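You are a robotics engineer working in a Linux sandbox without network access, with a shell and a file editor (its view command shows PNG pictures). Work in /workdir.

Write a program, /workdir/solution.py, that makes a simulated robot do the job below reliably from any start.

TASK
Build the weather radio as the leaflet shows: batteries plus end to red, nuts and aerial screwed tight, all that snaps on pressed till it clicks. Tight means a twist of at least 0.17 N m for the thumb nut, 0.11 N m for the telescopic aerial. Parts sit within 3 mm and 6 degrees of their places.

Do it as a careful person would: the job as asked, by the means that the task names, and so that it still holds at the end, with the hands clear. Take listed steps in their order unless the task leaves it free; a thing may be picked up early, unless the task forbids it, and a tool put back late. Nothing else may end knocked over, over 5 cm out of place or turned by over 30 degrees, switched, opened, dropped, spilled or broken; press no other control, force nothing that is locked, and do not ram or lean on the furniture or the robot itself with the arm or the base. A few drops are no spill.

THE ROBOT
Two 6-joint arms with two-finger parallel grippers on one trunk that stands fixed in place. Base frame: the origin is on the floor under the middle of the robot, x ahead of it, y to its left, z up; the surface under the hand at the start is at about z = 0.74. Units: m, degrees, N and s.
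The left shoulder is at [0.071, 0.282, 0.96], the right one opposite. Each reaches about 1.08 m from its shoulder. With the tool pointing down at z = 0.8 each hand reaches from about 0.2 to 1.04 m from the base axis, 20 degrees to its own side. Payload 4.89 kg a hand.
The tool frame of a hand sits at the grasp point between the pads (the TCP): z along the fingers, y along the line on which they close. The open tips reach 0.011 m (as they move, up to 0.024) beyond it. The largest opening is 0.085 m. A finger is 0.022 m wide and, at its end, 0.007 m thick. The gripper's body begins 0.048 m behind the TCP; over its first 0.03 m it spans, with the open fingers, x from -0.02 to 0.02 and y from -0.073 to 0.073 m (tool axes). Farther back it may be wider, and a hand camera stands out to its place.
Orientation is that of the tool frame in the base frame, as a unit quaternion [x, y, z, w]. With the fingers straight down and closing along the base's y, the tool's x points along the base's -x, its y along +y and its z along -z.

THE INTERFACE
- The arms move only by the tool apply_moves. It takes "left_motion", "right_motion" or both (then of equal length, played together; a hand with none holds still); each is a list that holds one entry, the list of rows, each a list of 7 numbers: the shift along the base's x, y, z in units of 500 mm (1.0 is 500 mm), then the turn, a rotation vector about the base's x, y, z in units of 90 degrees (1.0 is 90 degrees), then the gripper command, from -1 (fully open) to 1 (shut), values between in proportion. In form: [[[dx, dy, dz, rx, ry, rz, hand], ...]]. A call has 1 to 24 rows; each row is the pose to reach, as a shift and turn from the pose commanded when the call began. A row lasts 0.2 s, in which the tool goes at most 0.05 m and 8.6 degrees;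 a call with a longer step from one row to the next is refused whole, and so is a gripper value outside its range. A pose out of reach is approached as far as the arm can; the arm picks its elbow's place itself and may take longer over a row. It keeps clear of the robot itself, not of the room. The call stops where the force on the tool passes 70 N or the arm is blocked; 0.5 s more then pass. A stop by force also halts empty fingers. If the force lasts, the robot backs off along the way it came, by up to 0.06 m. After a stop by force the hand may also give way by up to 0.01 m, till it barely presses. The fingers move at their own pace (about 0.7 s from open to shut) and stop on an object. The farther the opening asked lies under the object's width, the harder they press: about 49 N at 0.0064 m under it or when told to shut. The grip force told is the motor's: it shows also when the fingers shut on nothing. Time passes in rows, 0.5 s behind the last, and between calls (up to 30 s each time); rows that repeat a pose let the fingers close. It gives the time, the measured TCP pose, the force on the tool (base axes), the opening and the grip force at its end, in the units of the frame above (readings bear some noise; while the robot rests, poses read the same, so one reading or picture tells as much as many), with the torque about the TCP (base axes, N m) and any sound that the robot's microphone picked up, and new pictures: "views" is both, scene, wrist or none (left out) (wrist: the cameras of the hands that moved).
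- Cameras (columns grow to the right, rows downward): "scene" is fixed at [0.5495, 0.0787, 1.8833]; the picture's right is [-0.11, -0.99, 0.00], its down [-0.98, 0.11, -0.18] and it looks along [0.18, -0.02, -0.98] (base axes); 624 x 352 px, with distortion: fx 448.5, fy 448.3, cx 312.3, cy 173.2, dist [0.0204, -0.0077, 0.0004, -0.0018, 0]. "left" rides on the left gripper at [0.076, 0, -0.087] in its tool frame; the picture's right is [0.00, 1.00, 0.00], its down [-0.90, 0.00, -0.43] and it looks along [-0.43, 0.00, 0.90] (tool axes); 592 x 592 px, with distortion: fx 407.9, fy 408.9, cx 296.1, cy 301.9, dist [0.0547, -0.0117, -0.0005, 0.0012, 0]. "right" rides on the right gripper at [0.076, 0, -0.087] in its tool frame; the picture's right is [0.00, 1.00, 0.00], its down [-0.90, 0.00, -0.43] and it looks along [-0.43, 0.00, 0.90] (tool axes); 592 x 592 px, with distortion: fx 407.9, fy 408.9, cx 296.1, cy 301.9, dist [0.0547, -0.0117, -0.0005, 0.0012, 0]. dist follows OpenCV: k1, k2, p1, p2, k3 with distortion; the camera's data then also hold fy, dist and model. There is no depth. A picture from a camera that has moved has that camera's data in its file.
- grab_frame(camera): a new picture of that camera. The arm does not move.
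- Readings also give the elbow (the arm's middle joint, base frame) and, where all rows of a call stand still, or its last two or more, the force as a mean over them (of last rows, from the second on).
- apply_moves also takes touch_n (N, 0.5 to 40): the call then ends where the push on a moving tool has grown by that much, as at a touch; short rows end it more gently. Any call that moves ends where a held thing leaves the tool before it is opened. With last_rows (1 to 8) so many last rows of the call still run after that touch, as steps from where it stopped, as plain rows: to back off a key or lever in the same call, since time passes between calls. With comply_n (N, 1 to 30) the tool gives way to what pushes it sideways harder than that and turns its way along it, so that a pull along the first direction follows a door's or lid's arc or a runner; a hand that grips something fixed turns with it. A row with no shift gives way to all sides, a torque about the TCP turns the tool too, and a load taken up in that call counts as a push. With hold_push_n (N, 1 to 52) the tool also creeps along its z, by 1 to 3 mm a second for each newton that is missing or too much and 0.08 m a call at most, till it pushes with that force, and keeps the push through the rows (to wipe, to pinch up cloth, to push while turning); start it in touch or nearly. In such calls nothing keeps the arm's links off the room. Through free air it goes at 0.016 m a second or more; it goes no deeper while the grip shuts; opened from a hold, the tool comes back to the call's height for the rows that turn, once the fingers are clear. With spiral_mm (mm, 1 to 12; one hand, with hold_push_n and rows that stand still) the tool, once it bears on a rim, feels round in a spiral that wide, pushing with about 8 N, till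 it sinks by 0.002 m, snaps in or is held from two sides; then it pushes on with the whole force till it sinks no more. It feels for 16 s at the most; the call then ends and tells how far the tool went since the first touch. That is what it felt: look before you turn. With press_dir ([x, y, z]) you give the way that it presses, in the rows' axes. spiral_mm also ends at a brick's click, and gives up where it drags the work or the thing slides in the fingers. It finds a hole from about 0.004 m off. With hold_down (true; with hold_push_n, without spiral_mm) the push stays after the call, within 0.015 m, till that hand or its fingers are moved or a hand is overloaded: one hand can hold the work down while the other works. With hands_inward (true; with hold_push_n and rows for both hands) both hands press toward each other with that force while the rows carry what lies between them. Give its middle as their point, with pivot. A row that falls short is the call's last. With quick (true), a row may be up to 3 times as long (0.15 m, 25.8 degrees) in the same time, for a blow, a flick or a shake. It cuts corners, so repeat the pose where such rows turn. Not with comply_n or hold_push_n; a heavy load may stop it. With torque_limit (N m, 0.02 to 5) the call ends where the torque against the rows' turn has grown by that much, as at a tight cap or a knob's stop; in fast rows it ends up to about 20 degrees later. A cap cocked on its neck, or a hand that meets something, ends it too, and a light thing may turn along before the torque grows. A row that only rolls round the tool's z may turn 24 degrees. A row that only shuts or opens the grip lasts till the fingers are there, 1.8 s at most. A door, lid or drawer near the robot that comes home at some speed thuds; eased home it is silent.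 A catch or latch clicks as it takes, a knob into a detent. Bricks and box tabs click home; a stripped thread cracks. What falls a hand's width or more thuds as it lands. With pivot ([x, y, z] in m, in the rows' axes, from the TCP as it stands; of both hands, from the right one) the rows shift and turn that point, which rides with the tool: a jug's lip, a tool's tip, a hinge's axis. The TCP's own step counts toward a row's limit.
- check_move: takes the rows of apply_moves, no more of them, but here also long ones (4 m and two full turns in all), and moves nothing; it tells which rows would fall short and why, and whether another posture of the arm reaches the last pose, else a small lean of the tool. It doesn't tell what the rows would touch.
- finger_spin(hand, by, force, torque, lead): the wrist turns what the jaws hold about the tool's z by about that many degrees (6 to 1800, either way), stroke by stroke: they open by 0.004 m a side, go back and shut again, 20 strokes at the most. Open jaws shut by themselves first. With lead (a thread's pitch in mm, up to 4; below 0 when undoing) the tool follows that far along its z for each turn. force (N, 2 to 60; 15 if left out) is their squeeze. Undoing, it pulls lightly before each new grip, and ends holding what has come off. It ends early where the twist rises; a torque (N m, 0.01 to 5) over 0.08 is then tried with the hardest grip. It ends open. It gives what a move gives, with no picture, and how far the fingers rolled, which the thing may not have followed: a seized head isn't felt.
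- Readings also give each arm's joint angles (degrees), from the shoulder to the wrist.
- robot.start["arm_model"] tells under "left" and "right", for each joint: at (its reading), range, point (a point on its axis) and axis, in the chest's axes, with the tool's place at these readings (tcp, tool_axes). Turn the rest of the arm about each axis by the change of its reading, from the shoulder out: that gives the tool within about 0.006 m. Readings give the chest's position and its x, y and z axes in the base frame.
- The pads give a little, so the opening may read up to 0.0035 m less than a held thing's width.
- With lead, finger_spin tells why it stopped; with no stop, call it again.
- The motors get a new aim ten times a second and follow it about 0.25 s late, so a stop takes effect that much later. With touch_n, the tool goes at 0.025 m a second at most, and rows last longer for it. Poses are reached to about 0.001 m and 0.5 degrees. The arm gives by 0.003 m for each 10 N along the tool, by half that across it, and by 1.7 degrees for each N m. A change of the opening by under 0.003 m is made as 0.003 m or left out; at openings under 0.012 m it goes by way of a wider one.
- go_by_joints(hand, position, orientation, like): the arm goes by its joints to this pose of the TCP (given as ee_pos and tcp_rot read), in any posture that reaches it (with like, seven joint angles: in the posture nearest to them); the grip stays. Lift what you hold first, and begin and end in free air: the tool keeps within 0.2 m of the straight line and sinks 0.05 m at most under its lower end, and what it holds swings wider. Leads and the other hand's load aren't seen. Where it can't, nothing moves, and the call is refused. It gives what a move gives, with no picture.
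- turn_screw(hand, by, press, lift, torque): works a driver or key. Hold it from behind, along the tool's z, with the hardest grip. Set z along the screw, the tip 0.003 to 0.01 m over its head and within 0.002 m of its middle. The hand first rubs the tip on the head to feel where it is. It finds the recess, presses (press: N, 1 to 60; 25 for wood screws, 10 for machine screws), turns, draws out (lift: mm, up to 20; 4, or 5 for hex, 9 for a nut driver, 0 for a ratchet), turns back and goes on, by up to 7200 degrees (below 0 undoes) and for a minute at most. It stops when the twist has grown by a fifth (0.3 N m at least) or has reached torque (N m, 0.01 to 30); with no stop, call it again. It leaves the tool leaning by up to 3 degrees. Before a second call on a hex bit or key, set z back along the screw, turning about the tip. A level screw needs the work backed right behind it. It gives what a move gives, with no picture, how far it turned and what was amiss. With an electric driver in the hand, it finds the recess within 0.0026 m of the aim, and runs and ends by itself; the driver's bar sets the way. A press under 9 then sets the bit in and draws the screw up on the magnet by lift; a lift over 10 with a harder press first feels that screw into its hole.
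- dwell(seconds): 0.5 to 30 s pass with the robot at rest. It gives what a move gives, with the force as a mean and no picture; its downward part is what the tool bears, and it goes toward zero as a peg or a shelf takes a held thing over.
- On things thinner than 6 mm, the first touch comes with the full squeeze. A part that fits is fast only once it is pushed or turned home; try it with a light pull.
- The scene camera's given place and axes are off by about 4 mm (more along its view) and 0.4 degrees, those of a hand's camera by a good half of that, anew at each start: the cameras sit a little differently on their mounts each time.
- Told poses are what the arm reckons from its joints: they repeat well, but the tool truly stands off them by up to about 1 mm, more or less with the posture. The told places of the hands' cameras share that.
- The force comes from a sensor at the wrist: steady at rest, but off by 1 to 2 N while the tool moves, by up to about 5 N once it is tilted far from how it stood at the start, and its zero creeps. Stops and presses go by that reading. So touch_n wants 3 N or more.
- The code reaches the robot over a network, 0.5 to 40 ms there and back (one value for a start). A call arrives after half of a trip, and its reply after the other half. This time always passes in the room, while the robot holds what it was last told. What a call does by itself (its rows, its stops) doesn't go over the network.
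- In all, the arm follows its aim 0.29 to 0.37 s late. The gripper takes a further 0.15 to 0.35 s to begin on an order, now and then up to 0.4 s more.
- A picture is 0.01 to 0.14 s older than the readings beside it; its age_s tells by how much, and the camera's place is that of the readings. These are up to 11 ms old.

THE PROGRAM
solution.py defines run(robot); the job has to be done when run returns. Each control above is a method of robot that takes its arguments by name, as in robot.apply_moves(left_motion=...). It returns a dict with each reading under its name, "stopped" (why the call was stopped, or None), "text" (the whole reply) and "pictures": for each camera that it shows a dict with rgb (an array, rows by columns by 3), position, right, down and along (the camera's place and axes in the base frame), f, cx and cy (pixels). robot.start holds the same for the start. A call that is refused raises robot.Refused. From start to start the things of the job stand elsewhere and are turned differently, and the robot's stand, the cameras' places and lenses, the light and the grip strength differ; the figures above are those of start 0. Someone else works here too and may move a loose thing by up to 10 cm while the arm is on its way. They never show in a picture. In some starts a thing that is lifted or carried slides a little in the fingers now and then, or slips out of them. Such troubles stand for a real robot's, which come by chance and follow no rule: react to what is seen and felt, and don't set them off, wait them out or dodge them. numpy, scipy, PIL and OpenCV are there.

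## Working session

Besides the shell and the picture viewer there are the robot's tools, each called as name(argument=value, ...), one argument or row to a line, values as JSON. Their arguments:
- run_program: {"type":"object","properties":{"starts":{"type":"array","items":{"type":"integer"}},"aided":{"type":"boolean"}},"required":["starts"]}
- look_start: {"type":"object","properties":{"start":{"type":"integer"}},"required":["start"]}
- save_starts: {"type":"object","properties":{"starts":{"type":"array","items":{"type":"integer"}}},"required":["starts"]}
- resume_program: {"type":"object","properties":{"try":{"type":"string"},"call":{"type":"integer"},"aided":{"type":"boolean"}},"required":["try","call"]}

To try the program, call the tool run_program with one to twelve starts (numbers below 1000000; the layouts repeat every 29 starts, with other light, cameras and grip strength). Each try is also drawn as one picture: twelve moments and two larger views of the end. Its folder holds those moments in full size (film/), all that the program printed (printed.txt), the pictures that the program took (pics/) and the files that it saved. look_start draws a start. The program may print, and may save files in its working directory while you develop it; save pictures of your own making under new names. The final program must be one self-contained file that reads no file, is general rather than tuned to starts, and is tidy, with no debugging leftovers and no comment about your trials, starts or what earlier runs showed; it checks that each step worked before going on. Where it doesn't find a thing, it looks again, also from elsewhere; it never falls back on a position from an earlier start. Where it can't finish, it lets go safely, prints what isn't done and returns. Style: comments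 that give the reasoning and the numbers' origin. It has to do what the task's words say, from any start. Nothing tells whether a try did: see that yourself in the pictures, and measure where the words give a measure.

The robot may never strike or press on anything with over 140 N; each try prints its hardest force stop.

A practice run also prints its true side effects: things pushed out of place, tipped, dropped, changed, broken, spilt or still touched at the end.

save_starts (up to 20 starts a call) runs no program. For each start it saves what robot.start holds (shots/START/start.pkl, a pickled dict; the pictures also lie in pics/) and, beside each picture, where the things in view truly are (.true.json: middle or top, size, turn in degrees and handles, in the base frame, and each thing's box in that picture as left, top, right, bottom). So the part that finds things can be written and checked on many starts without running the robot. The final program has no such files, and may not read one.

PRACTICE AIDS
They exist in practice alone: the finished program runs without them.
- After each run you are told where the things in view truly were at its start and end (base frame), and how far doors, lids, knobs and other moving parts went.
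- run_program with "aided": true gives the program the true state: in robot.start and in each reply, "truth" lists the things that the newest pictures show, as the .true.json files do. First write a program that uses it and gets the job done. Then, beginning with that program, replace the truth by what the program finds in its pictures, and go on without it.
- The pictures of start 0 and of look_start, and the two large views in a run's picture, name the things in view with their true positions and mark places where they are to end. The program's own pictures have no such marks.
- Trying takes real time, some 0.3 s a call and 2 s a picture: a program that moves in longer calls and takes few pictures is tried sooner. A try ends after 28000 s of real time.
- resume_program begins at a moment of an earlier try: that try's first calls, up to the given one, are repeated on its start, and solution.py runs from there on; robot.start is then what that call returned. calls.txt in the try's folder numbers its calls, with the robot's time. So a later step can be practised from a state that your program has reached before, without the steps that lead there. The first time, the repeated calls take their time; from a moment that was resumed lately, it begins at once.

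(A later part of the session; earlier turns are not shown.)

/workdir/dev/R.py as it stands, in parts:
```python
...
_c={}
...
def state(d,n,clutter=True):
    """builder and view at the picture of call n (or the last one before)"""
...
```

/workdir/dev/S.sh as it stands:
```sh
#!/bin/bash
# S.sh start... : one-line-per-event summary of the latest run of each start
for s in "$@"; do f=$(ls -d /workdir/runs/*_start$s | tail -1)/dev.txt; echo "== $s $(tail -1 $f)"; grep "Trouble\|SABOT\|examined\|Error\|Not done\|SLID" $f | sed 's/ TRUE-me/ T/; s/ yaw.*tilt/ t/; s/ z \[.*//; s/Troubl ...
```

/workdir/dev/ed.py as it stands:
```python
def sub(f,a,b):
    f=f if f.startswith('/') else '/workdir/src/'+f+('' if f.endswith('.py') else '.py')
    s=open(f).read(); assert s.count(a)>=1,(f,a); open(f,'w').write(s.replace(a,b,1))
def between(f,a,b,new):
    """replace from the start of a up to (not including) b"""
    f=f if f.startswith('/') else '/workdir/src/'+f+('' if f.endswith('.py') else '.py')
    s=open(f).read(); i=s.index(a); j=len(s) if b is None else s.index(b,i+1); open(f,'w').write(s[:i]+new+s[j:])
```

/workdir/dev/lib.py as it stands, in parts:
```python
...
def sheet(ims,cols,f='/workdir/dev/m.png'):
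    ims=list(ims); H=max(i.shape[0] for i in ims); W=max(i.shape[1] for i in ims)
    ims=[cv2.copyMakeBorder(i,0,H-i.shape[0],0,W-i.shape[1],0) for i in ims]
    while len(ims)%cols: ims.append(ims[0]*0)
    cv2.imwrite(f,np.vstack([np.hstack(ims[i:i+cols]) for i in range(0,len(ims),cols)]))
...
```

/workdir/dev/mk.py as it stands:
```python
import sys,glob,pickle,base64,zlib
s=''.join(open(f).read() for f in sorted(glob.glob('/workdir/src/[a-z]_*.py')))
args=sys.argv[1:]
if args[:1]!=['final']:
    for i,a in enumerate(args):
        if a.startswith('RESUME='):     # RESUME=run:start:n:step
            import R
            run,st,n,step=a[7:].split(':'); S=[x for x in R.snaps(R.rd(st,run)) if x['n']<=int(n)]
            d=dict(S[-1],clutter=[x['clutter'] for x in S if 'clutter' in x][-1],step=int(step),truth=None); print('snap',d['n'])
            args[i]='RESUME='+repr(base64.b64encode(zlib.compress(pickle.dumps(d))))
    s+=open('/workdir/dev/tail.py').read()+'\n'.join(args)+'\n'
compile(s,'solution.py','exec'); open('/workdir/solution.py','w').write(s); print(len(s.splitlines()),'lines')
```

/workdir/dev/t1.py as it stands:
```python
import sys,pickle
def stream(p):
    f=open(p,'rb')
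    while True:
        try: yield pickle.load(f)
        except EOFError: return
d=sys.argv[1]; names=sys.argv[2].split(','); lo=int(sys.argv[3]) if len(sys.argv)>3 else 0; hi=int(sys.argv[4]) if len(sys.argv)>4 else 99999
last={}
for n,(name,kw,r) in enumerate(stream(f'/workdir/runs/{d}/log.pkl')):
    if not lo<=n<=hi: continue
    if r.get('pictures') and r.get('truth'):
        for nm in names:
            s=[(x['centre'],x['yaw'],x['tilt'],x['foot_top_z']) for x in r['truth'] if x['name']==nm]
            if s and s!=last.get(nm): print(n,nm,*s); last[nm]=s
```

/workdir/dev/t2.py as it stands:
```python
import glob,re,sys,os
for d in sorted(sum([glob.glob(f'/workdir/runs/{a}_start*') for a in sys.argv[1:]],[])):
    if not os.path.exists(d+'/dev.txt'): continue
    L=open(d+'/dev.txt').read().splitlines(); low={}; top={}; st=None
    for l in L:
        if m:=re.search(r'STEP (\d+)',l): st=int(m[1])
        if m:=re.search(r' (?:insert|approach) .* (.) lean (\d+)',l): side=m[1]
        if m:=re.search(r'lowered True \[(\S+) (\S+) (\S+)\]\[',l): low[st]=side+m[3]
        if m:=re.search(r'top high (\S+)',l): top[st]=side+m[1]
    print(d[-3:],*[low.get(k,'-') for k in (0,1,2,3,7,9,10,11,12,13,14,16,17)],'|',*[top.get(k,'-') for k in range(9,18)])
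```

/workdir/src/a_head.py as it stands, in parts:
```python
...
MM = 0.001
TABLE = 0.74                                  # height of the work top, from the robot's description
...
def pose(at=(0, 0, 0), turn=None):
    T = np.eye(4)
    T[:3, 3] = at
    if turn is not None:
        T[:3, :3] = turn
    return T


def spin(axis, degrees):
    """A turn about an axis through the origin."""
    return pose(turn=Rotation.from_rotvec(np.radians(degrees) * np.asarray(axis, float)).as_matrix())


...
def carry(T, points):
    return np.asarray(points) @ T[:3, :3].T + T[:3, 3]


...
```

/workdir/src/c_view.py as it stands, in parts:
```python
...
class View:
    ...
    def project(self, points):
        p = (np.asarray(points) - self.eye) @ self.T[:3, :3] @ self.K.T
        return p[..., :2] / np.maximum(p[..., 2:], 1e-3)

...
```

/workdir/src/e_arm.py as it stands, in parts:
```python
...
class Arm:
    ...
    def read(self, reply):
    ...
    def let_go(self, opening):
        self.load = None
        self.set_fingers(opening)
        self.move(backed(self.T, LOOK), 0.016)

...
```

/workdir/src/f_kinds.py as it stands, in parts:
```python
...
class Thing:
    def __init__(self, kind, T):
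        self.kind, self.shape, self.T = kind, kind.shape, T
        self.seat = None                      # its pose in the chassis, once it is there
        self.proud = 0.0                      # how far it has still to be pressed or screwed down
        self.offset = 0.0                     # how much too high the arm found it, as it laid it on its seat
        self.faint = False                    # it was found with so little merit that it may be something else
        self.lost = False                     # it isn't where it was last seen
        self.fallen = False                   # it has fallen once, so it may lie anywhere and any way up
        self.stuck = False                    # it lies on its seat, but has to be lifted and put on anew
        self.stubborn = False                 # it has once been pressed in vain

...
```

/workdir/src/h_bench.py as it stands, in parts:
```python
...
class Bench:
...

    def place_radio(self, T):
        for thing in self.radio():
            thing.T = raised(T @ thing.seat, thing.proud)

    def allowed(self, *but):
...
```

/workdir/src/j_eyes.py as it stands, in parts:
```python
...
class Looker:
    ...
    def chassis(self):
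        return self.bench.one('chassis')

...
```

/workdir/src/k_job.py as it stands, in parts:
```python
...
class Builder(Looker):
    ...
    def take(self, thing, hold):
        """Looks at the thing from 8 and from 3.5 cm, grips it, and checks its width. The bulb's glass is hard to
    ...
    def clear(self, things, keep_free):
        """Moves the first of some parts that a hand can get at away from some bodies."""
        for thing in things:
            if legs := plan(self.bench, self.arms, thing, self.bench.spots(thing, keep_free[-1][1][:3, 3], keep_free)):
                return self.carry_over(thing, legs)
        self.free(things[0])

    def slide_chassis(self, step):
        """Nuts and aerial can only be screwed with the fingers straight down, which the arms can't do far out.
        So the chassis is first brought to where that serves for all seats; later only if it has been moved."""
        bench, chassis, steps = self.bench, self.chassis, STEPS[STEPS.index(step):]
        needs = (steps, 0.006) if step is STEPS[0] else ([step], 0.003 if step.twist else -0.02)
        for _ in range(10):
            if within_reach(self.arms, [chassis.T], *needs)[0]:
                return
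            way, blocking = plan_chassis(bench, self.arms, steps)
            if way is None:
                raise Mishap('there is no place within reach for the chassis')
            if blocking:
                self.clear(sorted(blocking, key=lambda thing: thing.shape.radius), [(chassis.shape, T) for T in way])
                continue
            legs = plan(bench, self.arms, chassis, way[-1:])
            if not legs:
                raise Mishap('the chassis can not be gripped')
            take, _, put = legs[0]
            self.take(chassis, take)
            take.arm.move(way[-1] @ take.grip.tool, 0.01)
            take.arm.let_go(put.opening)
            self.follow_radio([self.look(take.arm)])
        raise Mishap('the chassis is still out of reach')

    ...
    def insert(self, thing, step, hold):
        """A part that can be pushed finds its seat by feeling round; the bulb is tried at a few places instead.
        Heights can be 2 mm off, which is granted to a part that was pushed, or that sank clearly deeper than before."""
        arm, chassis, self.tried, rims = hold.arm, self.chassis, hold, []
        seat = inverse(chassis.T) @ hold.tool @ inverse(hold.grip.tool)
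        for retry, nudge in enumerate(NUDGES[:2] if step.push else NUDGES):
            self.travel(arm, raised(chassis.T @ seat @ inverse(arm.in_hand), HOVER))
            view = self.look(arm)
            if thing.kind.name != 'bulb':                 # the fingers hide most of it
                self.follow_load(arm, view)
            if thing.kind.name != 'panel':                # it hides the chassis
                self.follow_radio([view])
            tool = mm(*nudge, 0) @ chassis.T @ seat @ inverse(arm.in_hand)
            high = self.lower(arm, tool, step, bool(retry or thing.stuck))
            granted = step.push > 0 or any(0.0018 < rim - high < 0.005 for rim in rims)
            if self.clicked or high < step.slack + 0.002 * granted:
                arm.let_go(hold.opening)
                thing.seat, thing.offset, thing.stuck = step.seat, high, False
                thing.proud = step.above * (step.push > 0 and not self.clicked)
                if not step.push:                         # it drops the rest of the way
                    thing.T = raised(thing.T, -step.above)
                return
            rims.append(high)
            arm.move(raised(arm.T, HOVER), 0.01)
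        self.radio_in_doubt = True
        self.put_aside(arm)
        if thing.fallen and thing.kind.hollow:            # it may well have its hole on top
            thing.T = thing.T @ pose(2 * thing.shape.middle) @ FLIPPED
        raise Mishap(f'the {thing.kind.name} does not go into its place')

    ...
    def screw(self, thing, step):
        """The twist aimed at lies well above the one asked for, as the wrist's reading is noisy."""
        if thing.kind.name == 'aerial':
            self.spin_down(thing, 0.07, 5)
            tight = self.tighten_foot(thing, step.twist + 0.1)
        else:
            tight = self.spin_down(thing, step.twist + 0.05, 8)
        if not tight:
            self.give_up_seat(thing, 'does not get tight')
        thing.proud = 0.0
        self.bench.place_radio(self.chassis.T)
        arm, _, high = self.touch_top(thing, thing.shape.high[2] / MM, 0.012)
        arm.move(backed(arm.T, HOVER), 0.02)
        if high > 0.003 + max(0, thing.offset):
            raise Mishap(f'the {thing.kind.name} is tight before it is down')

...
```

```bash
cd /workdir/dev; cat > e.py <<'E'
from ed import *
sub('h_bench', """    def place_radio(self, T):
        for thing""", """    def place_radio(self, T):
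        \"\"\"The radio stands level on the top, whatever tilt a fit or the give of an arm makes out.\"\"\"
        T = pose((*T[:2, 3], TABLE)) @ spin(Z, np.degrees(np.arctan2(T[1, 0], T[0, 0])))
        for thing""")
sub('k_job', """            take.arm.let_go(put.opening)
""", """            take.arm.let_go(put.opening)
            bench.place_radio(chassis.T)
""")
sub('k_job', "thing.seat, thing.offset, thing.stuck = step.seat, high, False", "thing.seat, thing.stuck = step.seat, False")
sub('k_job', "0.003 + max(0, thing.offset)", "0.003")
between('f_kinds', "        self.offset = 0.0", "        self.faint = False", "")
sub('k_job', "Heights can be 2 mm off, which is granted to a part that was pushed, or that sank clearly deeper than before.", "One that has been pushed, or that sank clearly deeper than before, is granted 2 mm more of slack.")
E
python e.py; python mk.py; sed -n '1,/^def plan_chassis/p' ../src/i_plan.py
```

```text
2160 lines


# ---------------------------------------------------------------------------------------------
# Planning grips and ways
# ---------------------------------------------------------------------------------------------

GAPS = {0.022: 0, 0.014: 0.08, 0.008: 0.14, 0.004: 0.5}       # how much wider than a thing the fingers open, at what cost
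LIFT, STEEPEST = 0.03, 70                     # a part is first lifted straight up so far; a hand leans so far at most
HANDLING = 1.5                                # the cost of one more pick, in the units of strain()

Hold = collections.namedtuple('Hold', 'cost arm grip tool opening')


def strain(arm, tools, lift, steepest):
    """How awkward tool poses are (inf: the hand can't come to them, or can't lift from them). Fingers straight down
    cost nothing, a lean of 40 degrees costs 1, and so do pads that stand 12 degrees out of level."""
    joints, spare = arm.solve(tools)
    for other in (raised(tools, lift), backed(tools, LOOK)):
        spare = np.minimum(spare, arm.solve(other)[1])
    lean, tilt = np.degrees(np.arccos(np.clip(-tools[..., 2, 2], -1, 1))), np.degrees(np.arcsin(tools[..., 2, 1].clip(-1, 1)))
    cost = (lean / 40) ** 2 + (tilt / 12) ** 2 + (joints[..., 5] / 5) ** 4 + 0.3 * np.exp(-np.abs(spare) / 0.008)
    cost += 5 * np.minimum(tools[..., 1, 3] * arm.out, 0) ** 2               # the other arm's side is its own
    return np.where((spare > 0.003) & (lean < steepest) & (np.abs(tilt) < 20), cost, np.inf)


def tightness(bench, arm, thing, T, tool, width, gaps=GAPS):
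    """How tight it is for a hand that comes along its fingers and shuts them on a thing at a pose, as a cost
    (inf: there is no room), and how far the fingers are best opened."""
    best = (np.inf, None)
    shut = arm.spheres(tool, width)
    if (shut[:, 2] - shut[:, 3]).min() > TABLE + 0.5 * MM and bench.room(shut, thing).min() > 0.5 * MM:
        for gap, cost in gaps.items():
            opening = min(width + gap, FULL_OPENING)
            if cost < best[0]:
                coming = np.repeat(arm.spheres(tool, opening)[None], 5, 0)
                coming[..., :3] -= np.outer(np.linspace(0, 1, 5) ** 1.5 * LOOK, tool[:3, 2])[:, None]
                room = bench.room(coming, thing).min()
                own = (thing.shape.distance(carry(inverse(T), coming[0, :, :3])) - coming[0, :, 3]).min()
                if min(room, own) > 0.5 * MM:
                    best = min(best, (cost + 0.6 * max(0, 1 - room / 0.008), opening))
    return best


def best_hold(bench, arm, thing, T, grip, lift=LIFT, steepest=STEEPEST, symmetries=None, gaps=GAPS):
    """The best of the alike ways for an arm to have a grip on a thing at a pose; it costs inf if there is none."""
    tools = T @ (thing.kind.symmetries if symmetries is None else symmetries) @ grip.tool
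    costs = strain(arm, tools, lift, steepest) + grip.cost
    for hold in bench.jinxed:                 # what has failed once is likely to fail again
        costs += (hold.arm is arm) * (np.abs((tools - hold.tool) * (1, 1, 1, 30)).max((1, 2)) < 0.2)
    best = Hold(np.inf, arm, grip, None, None)
    for i in np.argsort(costs):
        if costs[i] < best.cost:
            cost, opening = tightness(bench, arm, thing, T, tools[i], grip.width, gaps)
            if costs[i] + cost < best.cost:
                best = Hold(costs[i] + cost, arm, grip, tools[i], opening)
    return best


def plan(bench, arms, thing, goals, spots=(), lift=LIFT, steepest=STEEPEST):
    """The cheapest way to bring a thing to one of the goals, if need be by way of spots where it changes hands
    or grips: a list of (hold to take it, pose to bring it to, hold there), or None. It is a shortest path
    between poses and grips; only the links on the best path so far are checked for room."""
    poses = [thing.T, *goals, *spots]
    limits = np.array([(LIFT, STEEPEST)] + [(lift, steepest)] * len(goals) + [(LIFT, STEEPEST)] * len(spots))
    ways = list(itertools.product(arms, thing.kind.grips))
    alike = np.array(poses)[:, None] @ thing.kind.symmetries
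    costs = np.array([strain(arm, alike @ grip.tool, LIFT, limits[:, 1:]).min(1) + grip.cost for arm, grip in ways]).T
    holds, n = {}, len(poses)
    while goals:
        graph = np.full((n + len(ways),) * 2, np.inf)
        graph[:n, n:] = costs + HANDLING / 2
        total, before = csgraph.dijkstra(csgraph.csgraph_from_dense(graph, null_value=np.inf), directed=False,
                                         indices=0, return_predecessors=True)
        path = [1 + int(total[1:1 + len(goals)].argmin())]
        if total[path[0]] == np.inf:
            return None
        while path[0]:
            path.insert(0, before[path[0]])
        links = [(min(pair), max(pair) - n) for pair in zip(path, path[1:])]
        unchecked = [link for link in links if link not in holds]
        if not unchecked:
            return [(holds[take], poses[put[0]], holds[put]) for take, put in zip(links[::2], links[1::2])]
        for p, w in unchecked:
            holds[p, w] = best_hold(bench, ways[w][0], thing, poses[p], ways[w][1], *limits[p])
            costs[p, w] = holds[p, w].cost
    return None


def plan_seating(bench, arms, thing, step):
    """Looks for spots only if no single grip does it at a low cost."""
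    seat = raised(bench.one('chassis').T @ step.seat, step.above)
    legs = plan(bench, arms, thing, [seat], (), HOVER, step.steepest)
    if legs and legs[0][0].cost + legs[0][2].cost < HANDLING:
        return legs
    return plan(bench, arms, thing, [seat], bench.spots(thing, seat[:3, 3]), HOVER, step.steepest)


def route(bench, arm, goal):
    """Ways that lead the hand and its load to a pose, each to be ended before the next: the lowest arch
    that keeps 15 mm from everything (4 at a pinch), or near its ends as much as these allow. None if there is none."""
    def spheres(T):
        load = carry(T @ arm.in_hand, arm.load.shape.block) if arm.load else np.zeros((0, 3))
        return np.r_[arm.spheres(T, max(arm.opening, arm.asked)), np.c_[load, np.zeros(len(load))]]

    def over(T, level):
        """The pose lifted till its lowest point is on a level, and drawn in as far as the arm's reach asks."""
        lowest = (spheres(T)[:, 2] - spheres(T)[:, 3]).min()
        T, inward = raised(T, max(0, level - lowest)), pose(0.005 * unit((arm.base - T[:3, 3]) * (1, 1, 0)))
        for _ in range(40):
            if arm.reaches(T):
                break
            T = inward @ T
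        return T

    # A thing may have been moved since it was last seen, so longer ways keep above all loose parts.
    far = np.linalg.norm(goal[:2, 3] - arm.T[:2, 3]) > 0.05
    levels = TABLE + np.array([0, 0.06, 0.08, 0.1, 0.13, 0.16, 0.2, 0.25, 0.3])[int(far):]
    for margin, level in itertools.product((0.015, 0.004), levels):
        stops = [arm.T, over(arm.T, level), over(goal, level), goal]
        if not all(arm.reaches(T, 0) for T in stops[1:]):
            continue
        ways = [arm.sweep(A, B) for A, B in zip(stops, stops[1:]) if not np.allclose(A, B, atol=1e-5)]
        rows = np.array([spheres(T) for T in [arm.T] + sum(ways, [])])
        rows = np.concatenate([np.linspace(a, b, 4, endpoint=False) for a, b in zip(rows, rows[1:])] + [rows[-1:]])
        room = np.minimum(bench.room(rows, arm.load), rows[..., 2] - rows[..., 3] - TABLE)
        needed = np.min([room[end] + 0.15 * np.linalg.norm((rows - rows[end])[..., :2], axis=2) for end in (0, -1)], 0)
        if (room >= np.minimum(margin, np.minimum(0.6 * needed, needed) - MM)).all():
            return ways
    return None


def within_reach(arms, chassis, steps, spare):
    """Whether the seats of steps can be worked on from straight above, for each of some poses of the chassis."""
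    tcp = np.array([step.seat[:3, 3] + (step.kind.grips[0].tool[2, 3] * step.seat[2, 2] + step.above + LOOK) * Z for step in steps])
    tools = np.tile(FINGERS_DOWN, (len(chassis), len(tcp), 1, 1))
    tools[..., :3, 3] = np.array([carry(T, tcp) for T in chassis])
    return np.any([arm.reaches(tools, spare) for arm in arms], 0).all(1)


def plan_chassis(bench, arms, steps):
```

run_program(
  starts=[249,250,251,252,254,255,257,275,267,261],
  aided=true,
)

```text
start 249: the program ran to its end; ended at 1543 s after 633 calls; force stops 0; side effects: none; picture: runs/041_start249/film.png
truly, at the start (base frame, m): radio chassis middle [0.858, -0.089, 0.769], turned -88.0 degrees; loudspeaker middle [0.701, -0.19, 0.756], turned 73.0 degrees; dynamo middle [0.89, -0.52, 0.766], turned 0.0 degrees; tuner board middle [0.755, 0.184, 0.76], turned -91.0 degrees; radio panel middle [0.947, 0.239, 0.754], turned 11.0 degrees; ferrite rod middle [0.729, -0.102, 0.748], turned -129.0 degrees; radio battery middle [1.015, -0.27, 0.753], turned -110.0 degrees; radio battery middle [1.033, -0.157, 0.753], turned 127.0 degrees; radio battery middle [1.014, -0.383, 0.753], turned -89.0 degrees; battery lid middle [1.073, -0.414, 0.752], turned 10.0 degrees; thumb nut middle [0.704, -0.074, 0.748], turned 136.0 degrees; thumb nut middle [0.782, -0.477, 0.748], turned -12.0 degrees; telescopic aerial middle [0.758, -0.383, 0.815], turned -89.0 degrees; small knob middle [0.688, 0.119, 0.749], turned 162.0 degrees; small knob middle [0.666, 0.2, 0.749], turned 23.0 degrees; tuning knob middle [0.73, 0.047, 0.749], turned 117.0 degrees
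truly, at the end (base frame, m): radio chassis middle [0.832, -0.048, 0.769], turned -78.0 degrees; radio panel middle [0.824, -0.01, 0.796], turned -78.0 degrees; battery lid middle [0.854, -0.147, 0.789], turned -78.0 degrees; thumb nut middle [0.795, 0.069, 0.794], turned 124.0 degrees; thumb nut middle [0.829, -0.094, 0.794], turned 13.0 degrees; telescopic aerial middle [0.866, 0.085, 0.853], turned 136.0 degrees; small knob middle [0.767, 0.035, 0.796], turned -140.0 degrees; small knob middle [0.776, -0.007, 0.796], turned 5.0 degrees; tuning knob middle [0.787, -0.056, 0.796], turned 68.0 degrees; winding crank middle [0.874, -0.069, 0.802], turned -77.0 degrees; lamp dome middle [0.785, -0.104, 0.799], turned -105.0 degrees
The radio is built.

start 250: the program ran to its end; ended at 1467 s after 587 calls; force stops 0; side effects: none; picture: runs/041_start250/film.png
truly, at the start (base frame, m): radio chassis middle [0.802, -0.004, 0.769], turned -89.0 degrees; loudspeaker middle [0.694, -0.427, 0.756], turned -56.0 degrees; dynamo middle [0.738, -0.296, 0.766], turned 167.0 degrees; tuner board middle [0.701, 0.283, 0.76], turned -66.0 degrees; radio panel middle [0.901, 0.311, 0.754], turned -76.0 degrees; ferrite rod middle [0.597, -0.374, 0.748], turned 86.0 degrees; radio battery middle [0.751, -0.401, 0.753], turned -63.0 degrees; radio battery middle [1.078, -0.282, 0.753], turned 80.0 degrees; radio battery middle [0.708, -0.229, 0.753], turned -93.0 degrees; battery lid middle [0.972, -0.298, 0.752], turned -10.0 degrees; thumb nut middle [0.662, 0.035, 0.748], turned -44.0 degrees; thumb nut middle [0.681, -0.14, 0.748], turned -157.0 degrees; telescopic aerial middle [0.648, -0.328, 0.815], turned -90.0 degrees; small knob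 middle [0.939, -0.034, 0.749], turned 89.0 degrees; small knob middle [0.967, 0.102, 0.749], turned 166.0 degrees; tuning knob middle [0.753, -0.195, 0.749], turned -98.0 degrees
truly, at the end (base frame, m): radio chassis middle [0.802, -0.003, 0.769], turned -90.0 degrees; radio panel middle [0.802, 0.036, 0.796], turned -89.0 degrees; battery lid middle [0.803, -0.104, 0.789], turned -90.0 degrees; thumb nut middle [0.79, 0.119, 0.794], turned -56.0 degrees; thumb nut middle [0.79, -0.048, 0.794], turned -164.0 degrees; telescopic aerial middle [0.863, 0.12, 0.853], turned -131.0 degrees; small knob middle [0.756, 0.049, 0.796], turned 1.0 degrees; small knob middle [0.756, 0.092, 0.796], turned -163.0 degrees; tuning knob middle [0.756, -0.001, 0.796], turned 17.0 degrees; winding crank middle [0.838, -0.034, 0.802], turned -88.0 degrees; lamp dome middle [0.745, -0.048, 0.799], turned -48.0 degrees; parts rest middle [0.648, -0.27, 0.75], turned -90.0 degrees; check valve middle [0.68, -0.675, 0.751], turned -90.0 degrees; pump knob middle [0.76, -0.58, 0.754], turned -90.0 degrees
The radio is built.

start 251: the program ran to its end; ended at 1377 s after 568 calls; force stops 0; side effects: none; picture: runs/041_start251/film.png
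truly, at the start (base frame, m): radio chassis middle [0.815, 0.095, 0.769], turned -90.0 degrees; loudspeaker middle [0.767, -0.328, 0.756], turned 2.0 degrees; dynamo middle [0.737, -0.172, 0.766], turned 54.0 degrees; tuner board middle [0.687, 0.386, 0.76], turned -76.0 degrees; radio panel middle [0.921, 0.371, 0.754], turned -95.0 degrees; ferrite rod middle [0.752, -0.109, 0.748], turned 179.0 degrees; radio battery middle [0.739, -0.263, 0.753], turned 22.0 degrees; radio battery middle [0.84, -0.166, 0.758], turned 0.0 degrees; radio battery middle [0.876, -0.344, 0.753], turned -24.0 degrees; battery lid middle [1.009, -0.193, 0.752], turned 67.0 degrees; thumb nut middle [0.974, 0.132, 0.748], turned 165.0 degrees; thumb nut middle [0.667, 0.0, 0.748], turned -137.0 degrees; telescopic aerial middle [0.648, -0.228, 0.815], turned -90.0 degrees; small knob middle [0.66, -0.056, 0.749], turned -25.0 degrees; small knob middle [0.963, 0.083, 0.749], turned -79.0 degrees; tuning knob middle [0.697, 0.084, 0.749], turned -176.0 degrees
truly, at the end (base frame, m): radio chassis middle [0.815, 0.095, 0.769], turned -90.0 degrees; radio panel middle [0.814, 0.134, 0.796], turned -90.0 degrees; battery lid middle [0.815, -0.006, 0.789], turned 90.0 degrees; thumb nut middle [0.802, 0.05, 0.794], turned 180.0 degrees; thumb nut middle [0.803, 0.217, 0.794], turned -120.0 degrees; telescopic aerial middle [0.876, 0.218, 0.853], turned -51.0 degrees; small knob middle [0.768, 0.19, 0.796], turned 36.0 degrees; small knob middle [0.768, 0.147, 0.796], turned -123.0 degrees; tuning knob middle [0.769, 0.097, 0.796], turned 124.0 degrees; winding crank middle [0.85, 0.065, 0.802], turned -89.0 degrees; lamp dome middle [0.756, 0.05, 0.799], turned 8.0 degrees; check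 valve middle [0.68, -0.575, 0.751], turned -90.0 degrees; pump knob middle [0.76, -0.48, 0.754], turned -90.0 degrees; gasket middle [0.675, -0.675, 0.757], turned -90.0 degrees
The radio is built.

start 252: the program ran to its end; ended at 1540 s after 621 calls; force stops 0; side effects: none; picture: runs/041_start252/film.png
truly, at the start (base frame, m): radio chassis middle [0.81, 0.087, 0.769], turned -88.0 degrees; loudspeaker middle [0.932, -0.264, 0.756], turned -59.0 degrees; dynamo middle [0.712, -0.363, 0.766], turned -71.0 degrees; tuner board middle [0.738, 0.405, 0.76], turned 83.0 degrees; radio panel middle [0.885, 0.39, 0.754], turned -84.0 degrees; ferrite rod middle [0.759, -0.202, 0.748], turned -21.0 degrees; radio battery middle [0.952, 0.212, 0.753], turned 148.0 degrees; radio battery middle [0.737, -0.272, 0.753], turned 165.0 degrees; radio battery middle [0.849, -0.301, 0.753], turned -163.0 degrees; battery lid middle [0.968, -0.111, 0.752], turned 174.0 degrees; thumb nut middle [0.95, 0.008, 0.748], turned 42.0 degrees; thumb nut middle [0.631, 0.012, 0.748], turned -58.0 degrees; telescopic aerial middle [0.675, -0.201, 0.815], turned -78.0 degrees; small knob middle [0.717, 0.287, 0.749], turned -35.0 degrees; small knob middle [0.959, 0.122, 0.749], turned -99.0 degrees; tuning knob middle [0.631, 0.106, 0.749], turned 50.0 degrees
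truly, at the end (base frame, m): radio chassis middle [0.811, 0.087, 0.769], turned -88.0 degrees; radio panel middle [0.809, 0.125, 0.796], turned -87.0 degrees; battery lid middle [0.815, -0.015, 0.789], turned -88.0 degrees; thumb nut middle [0.799, 0.041, 0.794], turned 46.0 degrees; thumb nut middle [0.794, 0.208, 0.794], turned -52.0 degrees; telescopic aerial middle [0.867, 0.211, 0.853], turned -69.0 degrees; small knob middle [0.761, 0.179, 0.796], turned -2.0 degrees; small knob middle [0.762, 0.136, 0.796], turned -141.0 degrees; tuning knob middle [0.764, 0.086, 0.796], turned -9.0 degrees; winding crank middle [0.848, 0.057, 0.802], turned -89.0 degrees; lamp dome middle [0.755, 0.039, 0.799], turned 91.0 degrees; check valve middle [0.68, -0.575, 0.751], turned -90.0 degrees; pump knob middle [0.76, -0.48, 0.754], turned -90.0 degrees; gasket middle [0.675, -0.675, 0.757], turned -90.0 degrees
The radio is built.

start 254: the program ran to its end; ended at 1547 s after 682 calls; force stops 0; side effects: none; picture: runs/041_start254/film.png
truly, at the start (base frame, m): radio chassis middle [0.868, 0.085, 0.769], turned -89.0 degrees; loudspeaker middle [0.815, -0.344, 0.756], turned 58.0 degrees; dynamo middle [0.697, -0.288, 0.766], turned -17.0 degrees; tuner board middle [0.74, 0.196, 0.76], turned 84.0 degrees; radio panel middle [0.929, 0.411, 0.754], turned -154.0 degrees; ferrite rod middle [0.657, 0.089, 0.748], turned -112.0 degrees; radio battery middle [0.794, -0.116, 0.753], turned -86.0 degrees; radio battery middle [1.011, -0.021, 0.753], turned 19.0 degrees; radio battery middle [0.796, -0.227, 0.753], turned -143.0 degrees; battery lid middle [1.099, -0.213, 0.752], turned -113.0 degrees; thumb nut middle [0.727, 0.34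, 0.748], turned -65.0 degrees; thumb nut middle [0.711, 0.062, 0.748], turned -16.0 degrees; telescopic aerial middle [0.692, -0.212, 0.815], turned -95.0 degrees; small knob middle [1.028, 0.182, 0.749], turned -151.0 degrees; small knob middle [0.983, 0.078, 0.749], turned 22.0 degrees; tuning knob middle [0.707, 0.003, 0.749], turned -6.0 degrees
truly, at the end (base frame, m): radio chassis middle [0.822, 0.124, 0.769], turned -87.0 degrees; radio panel middle [0.82, 0.162, 0.796], turned -87.0 degrees; battery lid middle [0.827, 0.023, 0.789], turned -87.0 degrees; thumb nut middle [0.806, 0.246, 0.794], turned -90.0 degrees; thumb nut middle [0.812, 0.079, 0.794], turned -55.0 degrees; telescopic aerial middle [0.879, 0.249, 0.853], turned -101.0 degrees; small knob middle [0.773, 0.217, 0.796], turned -88.0 degrees; small knob middle [0.774, 0.174, 0.796], turned 37.0 degrees; tuning knob middle [0.776, 0.124, 0.796], turned -59.0 degrees; winding crank middle [0.86, 0.095, 0.802], turned -88.0 degrees; lamp dome middle [0.767, 0.076, 0.799], turned 169.0 degrees; check valve middle [0.73, -0.575, 0.751], turned -90.0 degrees
The radio is built.

start 255: the program ran to its end; ended at 1626 s after 671 calls; force stops 0; side effects: none; picture: runs/041_start255/film.png
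truly, at the start (base frame, m): radio chassis middle [0.815, -0.105, 0.769], turned -90.0 degrees; loudspeaker middle [0.947, -0.173, 0.756], turned 120.0 degrees; dynamo middle [0.905, -0.532, 0.766], turned 163.0 degrees; tuner board middle [0.957, -0.021, 0.76], turned 101.0 degrees; radio panel middle [0.789, 0.235, 0.754], turned -92.0 degrees; ferrite rod middle [0.632, -0.243, 0.748], turned 123.0 degrees; radio battery middle [0.781, -0.512, 0.753], turned 135.0 degrees; radio battery middle [0.779, -0.293, 0.753], turned 72.0 degrees; radio battery middle [0.665, -0.541, 0.753], turned -142.0 degrees; battery lid middle [1.051, -0.43, 0.752], turned -79.0 degrees; thumb nut middle [0.607, -0.104, 0.748], turned -86.0 degrees; thumb nut middle [0.693, -0.145, 0.748], turned -106.0 degrees; telescopic aerial middle [0.688, -0.427, 0.815], turned -89.0 degrees; small knob middle [0.613, -0.15, 0.749], turned 88.0 degrees; small knob middle [0.913, 0.165, 0.749], turned 29.0 degrees; tuning knob middle [0.679, -0.036, 0.749], turned 70.0 degrees
truly, at the end (base frame, m): radio chassis middle [0.795, -0.046, 0.769], turned -93.0 degrees; radio panel middle [0.797, -0.008, 0.796], turned -93.0 degrees; battery lid middle [0.79, -0.148, 0.789], turned -93.0 degrees; thumb nut middle [0.78, -0.091, 0.794], turned -119.0 degrees; thumb nut middle [0.79, 0.076, 0.794], turned -100.0 degrees; telescopic aerial middle [0.863, 0.072, 0.853], turned 153.0 degrees; small knob middle [0.752, 0.008, 0.796], turned 26.0 degrees; small knob middle [0.754, 0.05, 0.796], turned 71.0 degrees; tuning knob middle [0.75, -0.042, 0.796], turned 108.0 degrees; winding crank middle [0.829, -0.08, 0.802], turned -94.0 degrees; lamp dome middle [0.735, -0.089, 0.799], turned -149.0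 degrees; parts rest middle [0.687, -0.369, 0.75], turned -89.0 degrees
The radio is built.

start 257: the program ran to its end; ended at 1604 s after 652 calls; force stops 0; side effects: none; picture: runs/041_start257/film.png
truly, at the start (base frame, m): radio chassis middle [0.825, 0.094, 0.769], turned 3.0 degrees; loudspeaker middle [0.907, -0.299, 0.756], turned -51.0 degrees; dynamo middle [0.615, 0.053, 0.766], turned -57.0 degrees; tuner board middle [0.724, 0.474, 0.76], turned -15.0 degrees; radio panel middle [0.92, 0.354, 0.754], turned 96.0 degrees; ferrite rod middle [0.689, -0.182, 0.748], turned -91.0 degrees; radio battery middle [0.73, -0.049, 0.753], turned 56.0 degrees; radio battery middle [0.814, -0.286, 0.753], turned 8.0 degrees; radio battery middle [1.031, -0.195, 0.753], turned 162.0 degrees; battery lid middle [0.945, -0.165, 0.752], turned 0.0 degrees; thumb nut middle [0.921, -0.048, 0.748], turned 79.0 degrees; thumb nut middle [0.705, -0.041, 0.748], turned 135.0 degrees; telescopic aerial middle [0.63, -0.263, 0.815], turned -91.0 degrees; small knob middle [0.773, 0.214, 0.749], turned -46.0 degrees; small knob middle [0.626, 0.282, 0.749], turned 159.0 degrees; tuning knob middle [0.641, 0.159, 0.749], turned 103.0 degrees
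truly, at the end (base frame, m): radio chassis middle [0.777, 0.095, 0.769], turned 3.0 degrees; radio panel middle [0.738, 0.093, 0.796], turned 3.0 degrees; battery lid middle [0.878, 0.1, 0.789], turned 3.0 degrees; thumb nut middle [0.655, 0.078, 0.794], turned 161.0 degrees; telescopic aerial middle [0.652, 0.151, 0.853], turned -65.0 degrees; small knob middle [0.728, 0.046, 0.796], turned 63.0 degrees; small knob middle [0.685, 0.044, 0.796], turned 132.0 degrees; tuning knob middle [0.777, 0.049, 0.796], turned 107.0 degrees; lamp dome middle [0.825, 0.039, 0.799], turned 120.0 degrees; check valve middle [0.68, -0.575, 0.751], turned -90.0 degrees; pump knob middle [0.76, -0.48, 0.754], turned -90.0 degrees; parts rest middle [0.63, -0.205, 0.75], turned -91.0 degrees; gasket middle [0.675, -0.675, 0.757], turned -90.0 degrees
The radio is built.

start 275: the program ran to its end; ended at 1690 s after 697 calls; force stops 0; side effects: none; picture: runs/041_start275/film.png
truly, at the start (base frame, m): radio chassis middle [0.898, -0.03, 0.769], turned -92.0 degrees; loudspeaker middle [0.752, -0.103, 0.756], turned -81.0 degrees; dynamo middle [0.788, -0.376, 0.766], turned 105.0 degrees; tuner board middle [0.76, 0.288, 0.76], turned 90.0 degrees; radio panel middle [0.952, 0.295, 0.754], turned -74.0 degrees; ferrite rod middle [0.771, -0.292, 0.748], turned 5.0 degrees; radio battery middle [1.021, 0.037, 0.753], turned -76.0 degrees; radio battery middle [0.925, -0.319, 0.758], turned -83.0 degrees; radio battery middle [0.861, -0.433, 0.753], turned -152.0 degrees; battery lid middle [1.085, -0.335, 0.752], turned 174.0 degrees; thumb nut middle [0.773, -0.033, 0.748], turned -153.0 degrees; thumb nut middle [0.714, -0.008, 0.748],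 turned 14.0 degrees; telescopic aerial middle [0.688, -0.317, 0.815], turned -86.0 degrees; small knob middle [0.666, 0.306, 0.749], turned -179.0 degrees; small knob middle [0.68, 0.113, 0.749], turned 21.0 degrees; tuning knob middle [0.647, 0.02, 0.749], turned -151.0 degrees
truly, at the end (base frame, m): radio chassis middle [0.819, -0.013, 0.769], turned -89.0 degrees; radio panel middle [0.818, 0.026, 0.796], turned -89.0 degrees; battery lid middle [0.821, -0.114, 0.789], turned -89.0 degrees; thumb nut middle [0.806, 0.109, 0.794], turned -148.0 degrees; thumb nut middle [0.807, -0.058, 0.794], turned 14.0 degrees; telescopic aerial middle [0.879, 0.11, 0.853], turned -121.0 degrees; small knob middle [0.772, 0.038, 0.796], turned 107.0 degrees; small knob middle [0.773, 0.081, 0.796], turned 67.0 degrees; tuning knob middle [0.772, -0.012, 0.796], turned 164.0 degrees; winding crank middle [0.855, -0.043, 0.802], turned -89.0 degrees; lamp dome middle [0.762, -0.059, 0.799], turned 97.0 degrees; parts rest middle [0.684, -0.259, 0.75], turned -86.0 degrees
The radio is built.

start 267: the program ran to its end; ended at 1679 s after 723 calls; force stops 0; side effects: none; picture: runs/041_start267/film.png
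truly, at the start (base frame, m): radio chassis middle [0.865, 0.095, 0.769], turned -90.0 degrees; loudspeaker middle [1.022, -0.179, 0.756], turned -16.0 degrees; dynamo middle [0.787, -0.193, 0.766], turned -145.0 degrees; tuner board middle [0.796, 0.378, 0.76], turned -104.0 degrees; radio panel middle [0.955, 0.378, 0.754], turned -79.0 degrees; ferrite rod middle [0.817, -0.302, 0.748], turned -2.0 degrees; radio battery middle [0.949, -0.188, 0.753], turned -69.0 degrees; radio battery middle [0.876, -0.137, 0.758], turned 1.0 degrees; radio battery middle [1.011, -0.278, 0.753], turned -159.0 degrees; battery lid middle [1.022, -0.034, 0.752], turned 171.0 degrees; thumb nut middle [0.74, 0.109, 0.748], turned -132.0 degrees; thumb nut middle [0.744, 0.043, 0.748], turned 138.0 degrees; telescopic aerial middle [0.689, -0.273, 0.815], turned -88.0 degrees; small knob middle [0.689, 0.263, 0.749], turned 2.0 degrees; small knob middle [0.694, -0.035, 0.749], turned -155.0 degrees; tuning knob middle [0.665, 0.107, 0.749], turned 40.0 degrees
truly, at the end (base frame, m): radio chassis middle [0.822, 0.076, 0.769], turned -85.0 degrees; radio panel middle [0.818, 0.115, 0.796], turned -85.0 degrees; battery lid middle [0.832, -0.025, 0.789], turned 95.0 degrees; thumb nut middle [0.814, 0.03, 0.794], turned -147.0 degrees; thumb nut middle [0.8, 0.196, 0.794], turned 141.0 degrees; telescopic aerial middle [0.873, 0.203, 0.853], turned -111.0 degrees; small knob middle [0.769, 0.167, 0.796], turned 38.0 degrees; small knob middle [0.772, 0.124, 0.796], turned -165.0 degrees; tuning knob middle [0.776, 0.074, 0.796], turned -19.0 degrees; winding crank middle [0.86, 0.049, 0.802], turned -87.0 degrees; lamp dome middle [0.768, 0.027, 0.799], turned -57.0 degrees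; check valve middle [0.73, -0.575, 0.751], turned -90.0 degrees
The radio is built.

start 261: the program ran to its end; ended at 1563 s after 636 calls; force stops 0; side effects: none; picture: runs/041_start261/film.png
truly, at the start (base frame, m): radio chassis middle [0.815, 0.045, 0.769], turned -90.0 degrees; loudspeaker middle [0.684, 0.011, 0.756], turned -25.0 degrees; dynamo middle [0.741, -0.285, 0.766], turned 19.0 degrees; tuner board middle [0.684, 0.426, 0.76], turned 171.0 degrees; radio panel middle [0.875, 0.357, 0.754], turned 72.0 degrees; ferrite rod middle [0.714, -0.365, 0.748], turned 44.0 degrees; radio battery middle [0.953, 0.077, 0.753], turned -106.0 degrees; radio battery middle [0.677, 0.078, 0.753], turned 178.0 degrees; radio battery middle [0.884, -0.364, 0.753], turned 33.0 degrees; battery lid middle [0.945, -0.215, 0.752], turned 0.0 degrees; thumb nut middle [0.616, -0.004, 0.748], turned -154.0 degrees; thumb nut middle [0.734, -0.2, 0.748], turned 36.0 degrees; telescopic aerial middle [0.664, -0.248, 0.815], turned -80.0 degrees; small knob middle [0.954, -0.028, 0.749], turned -105.0 degrees; small knob middle [0.95, 0.171, 0.749], turned -15.0 degrees; tuning knob middle [0.612, 0.112, 0.749], turned 38.0 degrees
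truly, at the end (base frame, m): radio chassis middle [0.814, 0.046, 0.769], turned -90.0 degrees; radio panel middle [0.813, 0.085, 0.796], turned -90.0 degrees; battery lid middle [0.814, -0.056, 0.789], turned -90.0 degrees; thumb nut middle [0.803, 0.168, 0.794], turned -139.0 degrees; thumb nut middle [0.801, 0.001, 0.794], turned 38.0 degrees; telescopic aerial middle [0.876, 0.168, 0.853], turned 109.0 degrees; small knob middle [0.768, 0.098, 0.796], turned -11.0 degrees; small knob middle [0.768, 0.141, 0.796], turned 16.0 degrees; tuning knob middle [0.768, 0.048, 0.796], turned -18.0 degrees; winding crank middle [0.85, 0.015, 0.802], turned -90.0 degrees; lamp dome middle [0.755, 0.002, 0.799], turned -15.0 degrees; check valve middle [0.68, -0.625, 0.751], turned -90.0 degrees; pump knob middle [0.76, -0.53, 0.754], turned -90.0 degrees
The radio is built.
```

```bash
cd /workdir/dev; ./S.sh 249 250 251 252 254 255 257 275 267 261 | grep -v "examined chassis\|SLID" | awk '{k=$0; sub(/^\[[0-9]*\] /,"",k); if(k!=p)print; p=k}'; python t2.py 041; python a4.py bulb 041
```

```text
== 249 [633] END cpu 71
== 250 [587] END cpu 65
== 251 [568] END cpu 62
[40] examined battery 0.70 [0.841 -0.165 0.757] up [-1.0 0 0] T [-1.0 -1.0 1.0] t 3
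== 252 [621] END cpu 71
[40] examined bulb 0.69 [0.674 -0.053 0.749] up [-0.97 -0.01 -0.25] 
[177] ! battery is not where it was.
[189] examined battery 0.71 [1.01 0.217 0.753] up [-1.0 0 0] T [1.0 0 0] t 31
[492] ! bulb is not where it was.
[503] examined bulb 0.77 [0.673 0.017 0.747] up [-1.0 0 0] 
== 254 [682] END cpu 81
[241] ! battery is not where it was.
== 255 [671] END cpu 85
[122] ! loudspeaker slipped out of the fingers.
[123] ! right hand was held up on its way.
[134] examined loudspeaker 0.64 [0.827 0.038 0.771] up [-0.25 0.45 0.86] T [1.0 0 -2.0] t 31
[220] ! battery slipped out of the fingers.
[232] examined battery 0.76 [0.783 -0.516 0.753] up [-1.0 0 0] T [0 0 0] t 20
== 257 [652] END cpu 77
[245] ! battery is not where it was.
[447] ! small knob is not where it was.
[457] examined small knob 0.82 [0.865 0.212 0.748] up [0 0 1.0] T [1.0 1.0 1.0] t 0
== 275 [697] END cpu 85
[110] ! radio is not where it was.
[228] ! battery is not where it was.
[240] examined battery 0.71 [0.904 -0.405 0.753] up [-1.0 0 0] T [1.0 1.0 0] t 6
== 267 [723] END cpu 79
[40] examined battery 0.68 [0.877 -0.137 0.757] up [-1.0 0 0] T [-1.0 0 1.0] t 0
== 261 [636] END cpu 86
[155] ! battery slipped out of the fingers.
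[168] examined battery 0.70 [0.68 0.074 0.753] up [-1.0 0 0] T [1.0 0 0] t 23
[551] ! aerial slipped out of the fingers.
[562] examined aerial 0.52 [0.747 -0.165 0.749] up [-1.0 0 0] T [1.0 0 -2.0] t 93
[569] examined aerial 0.55 [0.747 -0.165 0.747] up [-1.0 0.03 -0.08] T [1.0 0 0] t 93
249 r0.4 r0.1 l-0.0 r0.4 l-0.1 l-0.0 r-0.0 l0.1 l-0.0 l-0.0 r0.2 r1.3 r-0.3 | l-0.6 r-0.5 l-0.7 l-0.5 l-0.8 r-0.7 r0.8 r0.4 l-0.1
250 r1.0 r0.2 l-0.1 r0.6 l-0.0 l-0.1 r0.3 r0.6 l0.1 r0.5 r0.4 l1.4 l-0.1 | l-0.5 r0.1 r0.2 l-0.7 r0.1 r0.2 r1.7 l0.5 l-0.7
251 l0.1 l-0.3 l-0.1 l0.1 l2.3 l0.3 l0.2 l0.1 l0.4 l0.5 l0.2 l1.0 l-0.3 | l-0.7 l-0.8 l-1.0 l-1.0 l-0.8 l-0.8 r1.0 l0.2 l-0.6
252 r0.0 r0.1 l-0.0 r0.5 l0.3 l0.2 l-0.1 l0.5 l0.5 l-1.1 l0.6 l1.0 l-0.2 | l-0.3 l-0.2 l-0.3 l-0.3 l-0.3 l-0.3 l1.5 l0.8 l0.1
254 r0.3 l0.2 l-0.0 l0.3 l0.4 l0.9 l0.1 l0.6 l0.4 l0.5 l0.4 l1.5 l-0.4 | l0.0 l0.0 l0.1 l0.1 l0.1 l0.1 l1.7 l1.1 l0.3
255 r-0.2 r0.8 r-0.0 r0.5 l1.2 r0.3 r0.3 r0.2 l-0.1 r0.5 r0.4 l1.3 r0.1 | r0.5 r0.6 r0.3 l-0.4 r0.5 r0.5 r2.0 l0.6 l0.3
257 l-0.2 r-0.1 l0.3 r0.4 l1.5 l0.2 r-0.2 l0.2 l0.4 l0.3 l-0.1 l1.2 r-0.4 | l-1.1 l-0.9 l-0.9 l-1.1 l-1.1 l-1.2 r1.0 l-0.3 l-0.9
261 r0.4 l0.2 l0.2 r0.9 l0.2 l0.1 r0.1 l0.4 l-0.0 r0.4 l1.1 l1.3 l-0.5 | l-0.4 r-0.8 l-0.4 l-0.6 r-0.7 l-0.5 r1.2 l0.7 l-0.2
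267 r0.3 l-0.1 l1.0 r1.1 l0.4 l0.1 l0.1 l-0.2 l0.3 l0.4 l0.3 l0.9 l-0.4 | l-0.4 l-0.4 l-0.5 l-0.5 l-0.3 l-0.5 r1.1 l0.7 l-0.1
275 r0.6 r0.1 l1.7 r1.0 l0.0 l0.2 r0.1 l-0.1 l0.2 l0.4 r0.1 l1.3 l-0.6 | l-0.4 r-0.6 l-0.4 l-0.6 l-0.4 r-0.7 l0.9 l0.6 l0.2
249 L45 w14 f0.36 c0.76 T 0.3 -0.5
250 L45 w14 f0.53 c0.77 T3 F -0.1 0.1
250   again c0.76 T4 F 0.2 0.3
250   again c0.76 T 0.2 0.4
251 L67 w14 f0.71 c0.61 T -0.1 0.5
252 L45 w14 f0.43 c0.78 T2 F -0.0 -0.4
252   again c0.79 T3 F -0.5 -0.2
252   again c0.79 T -0.2 -0.0
254 L45 w14 f0.32 c0.76 T 0.2 0.4
255 L67 w14 f0.56 c0.82 T3 F 0.4 0.2
255   again c0.82 T4 F 0.1 -0.6
255   again c0.80 T-0 T -0.2 0.2
257 L45 w14 f0.69 c0.75 T2 F -0.4 -0.1
257   again c0.76 T3 F -0.4 0.2
257   again c0.74 T 0.3 -0.8
261 L45 w14 f0.56 c0.74 T1 T 0.4 0.5
267 L67 w14 f0.66 c0.79 T3 F -0.0 0.3
267   again c0.79 T2 F 0.6 0.1
267   again c0.79 T4 F 0.2 0.6
267   again c0.82 T3 F 0.5 0.6
267   again c0.79 T-0 T -0.3 0.3
275 L67 w14 f0.58 c0.76 T-2 T 0.3 -0.1
```

View /workdir/runs/041_start257/film.png

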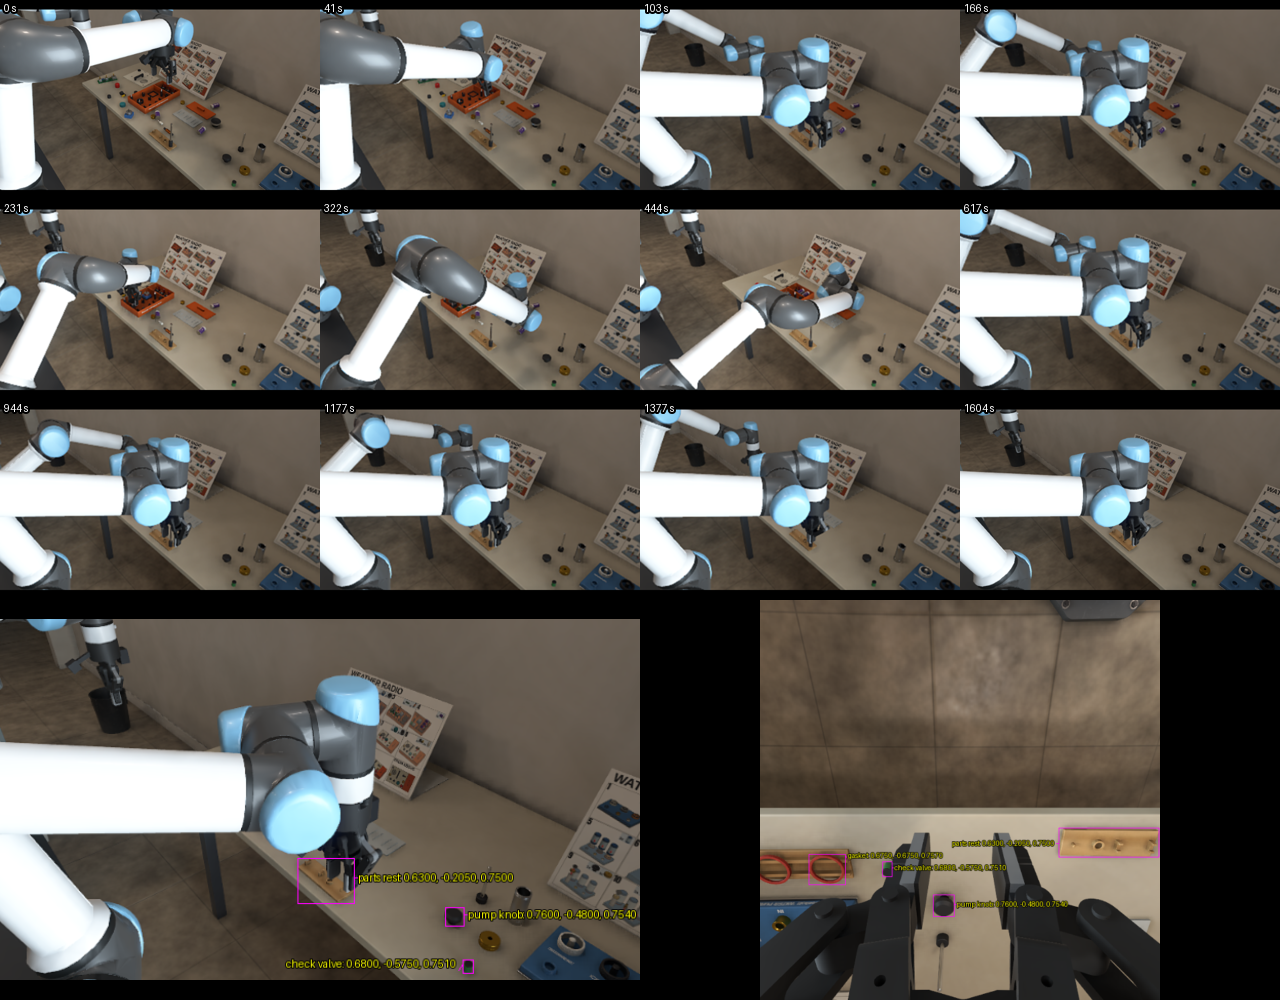

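```bash
cd /workdir/dev; python t1.py 041_start257 "thumb nut,winding crank" 560 700 | tail -3 | sed 's/0\././g'; cat > t7.py <<'E'
from R import *
import re,sys,R
ims=[]
for d in sorted(sum([glob.glob(f'/workdir/runs/{a}_start*') for a in sys.argv[1:]],[])):
    m=re.findall(r'\[(\d+)\] +inspect battery',open(d+'/dev.txt').read())
    if not m: continue
    B,v=state(d,int(m[-1]),False); T=B.chassis.T
    xs,ys=np.meshgrid(np.arange(55,150,0.7),np.arange(80,-80,-0.7))
    px=v.project(carry(T,np.dstack([xs,ys,0*xs+32])*MM))
    im=cv2.remap(np.uint8(np.clip(v.rgb*1.2,0,255))[:,:,::-1],np.float32(px),None,cv2.INTER_LINEAR); cv2.putText(im,d[-3:],(2,12),0,0.45,(0,255,0),1); ims.append(im); R._c.clear()
sheet(ims,7)
E
OPENBLAS_NUM_THREADS=1 python t7.py 040 041
```

```text
563 thumb nut ([.822, .084, .794], 89.0, 0, [.786, .802]) ([.656, .077, .794], 161.0, 0, [.786, .802])
621 thumb nut ([.822, .084, .794], 89.0, 0, [.786, .802]) ([.655, .078, .794], 161.0, 0, [.786, .802])
```

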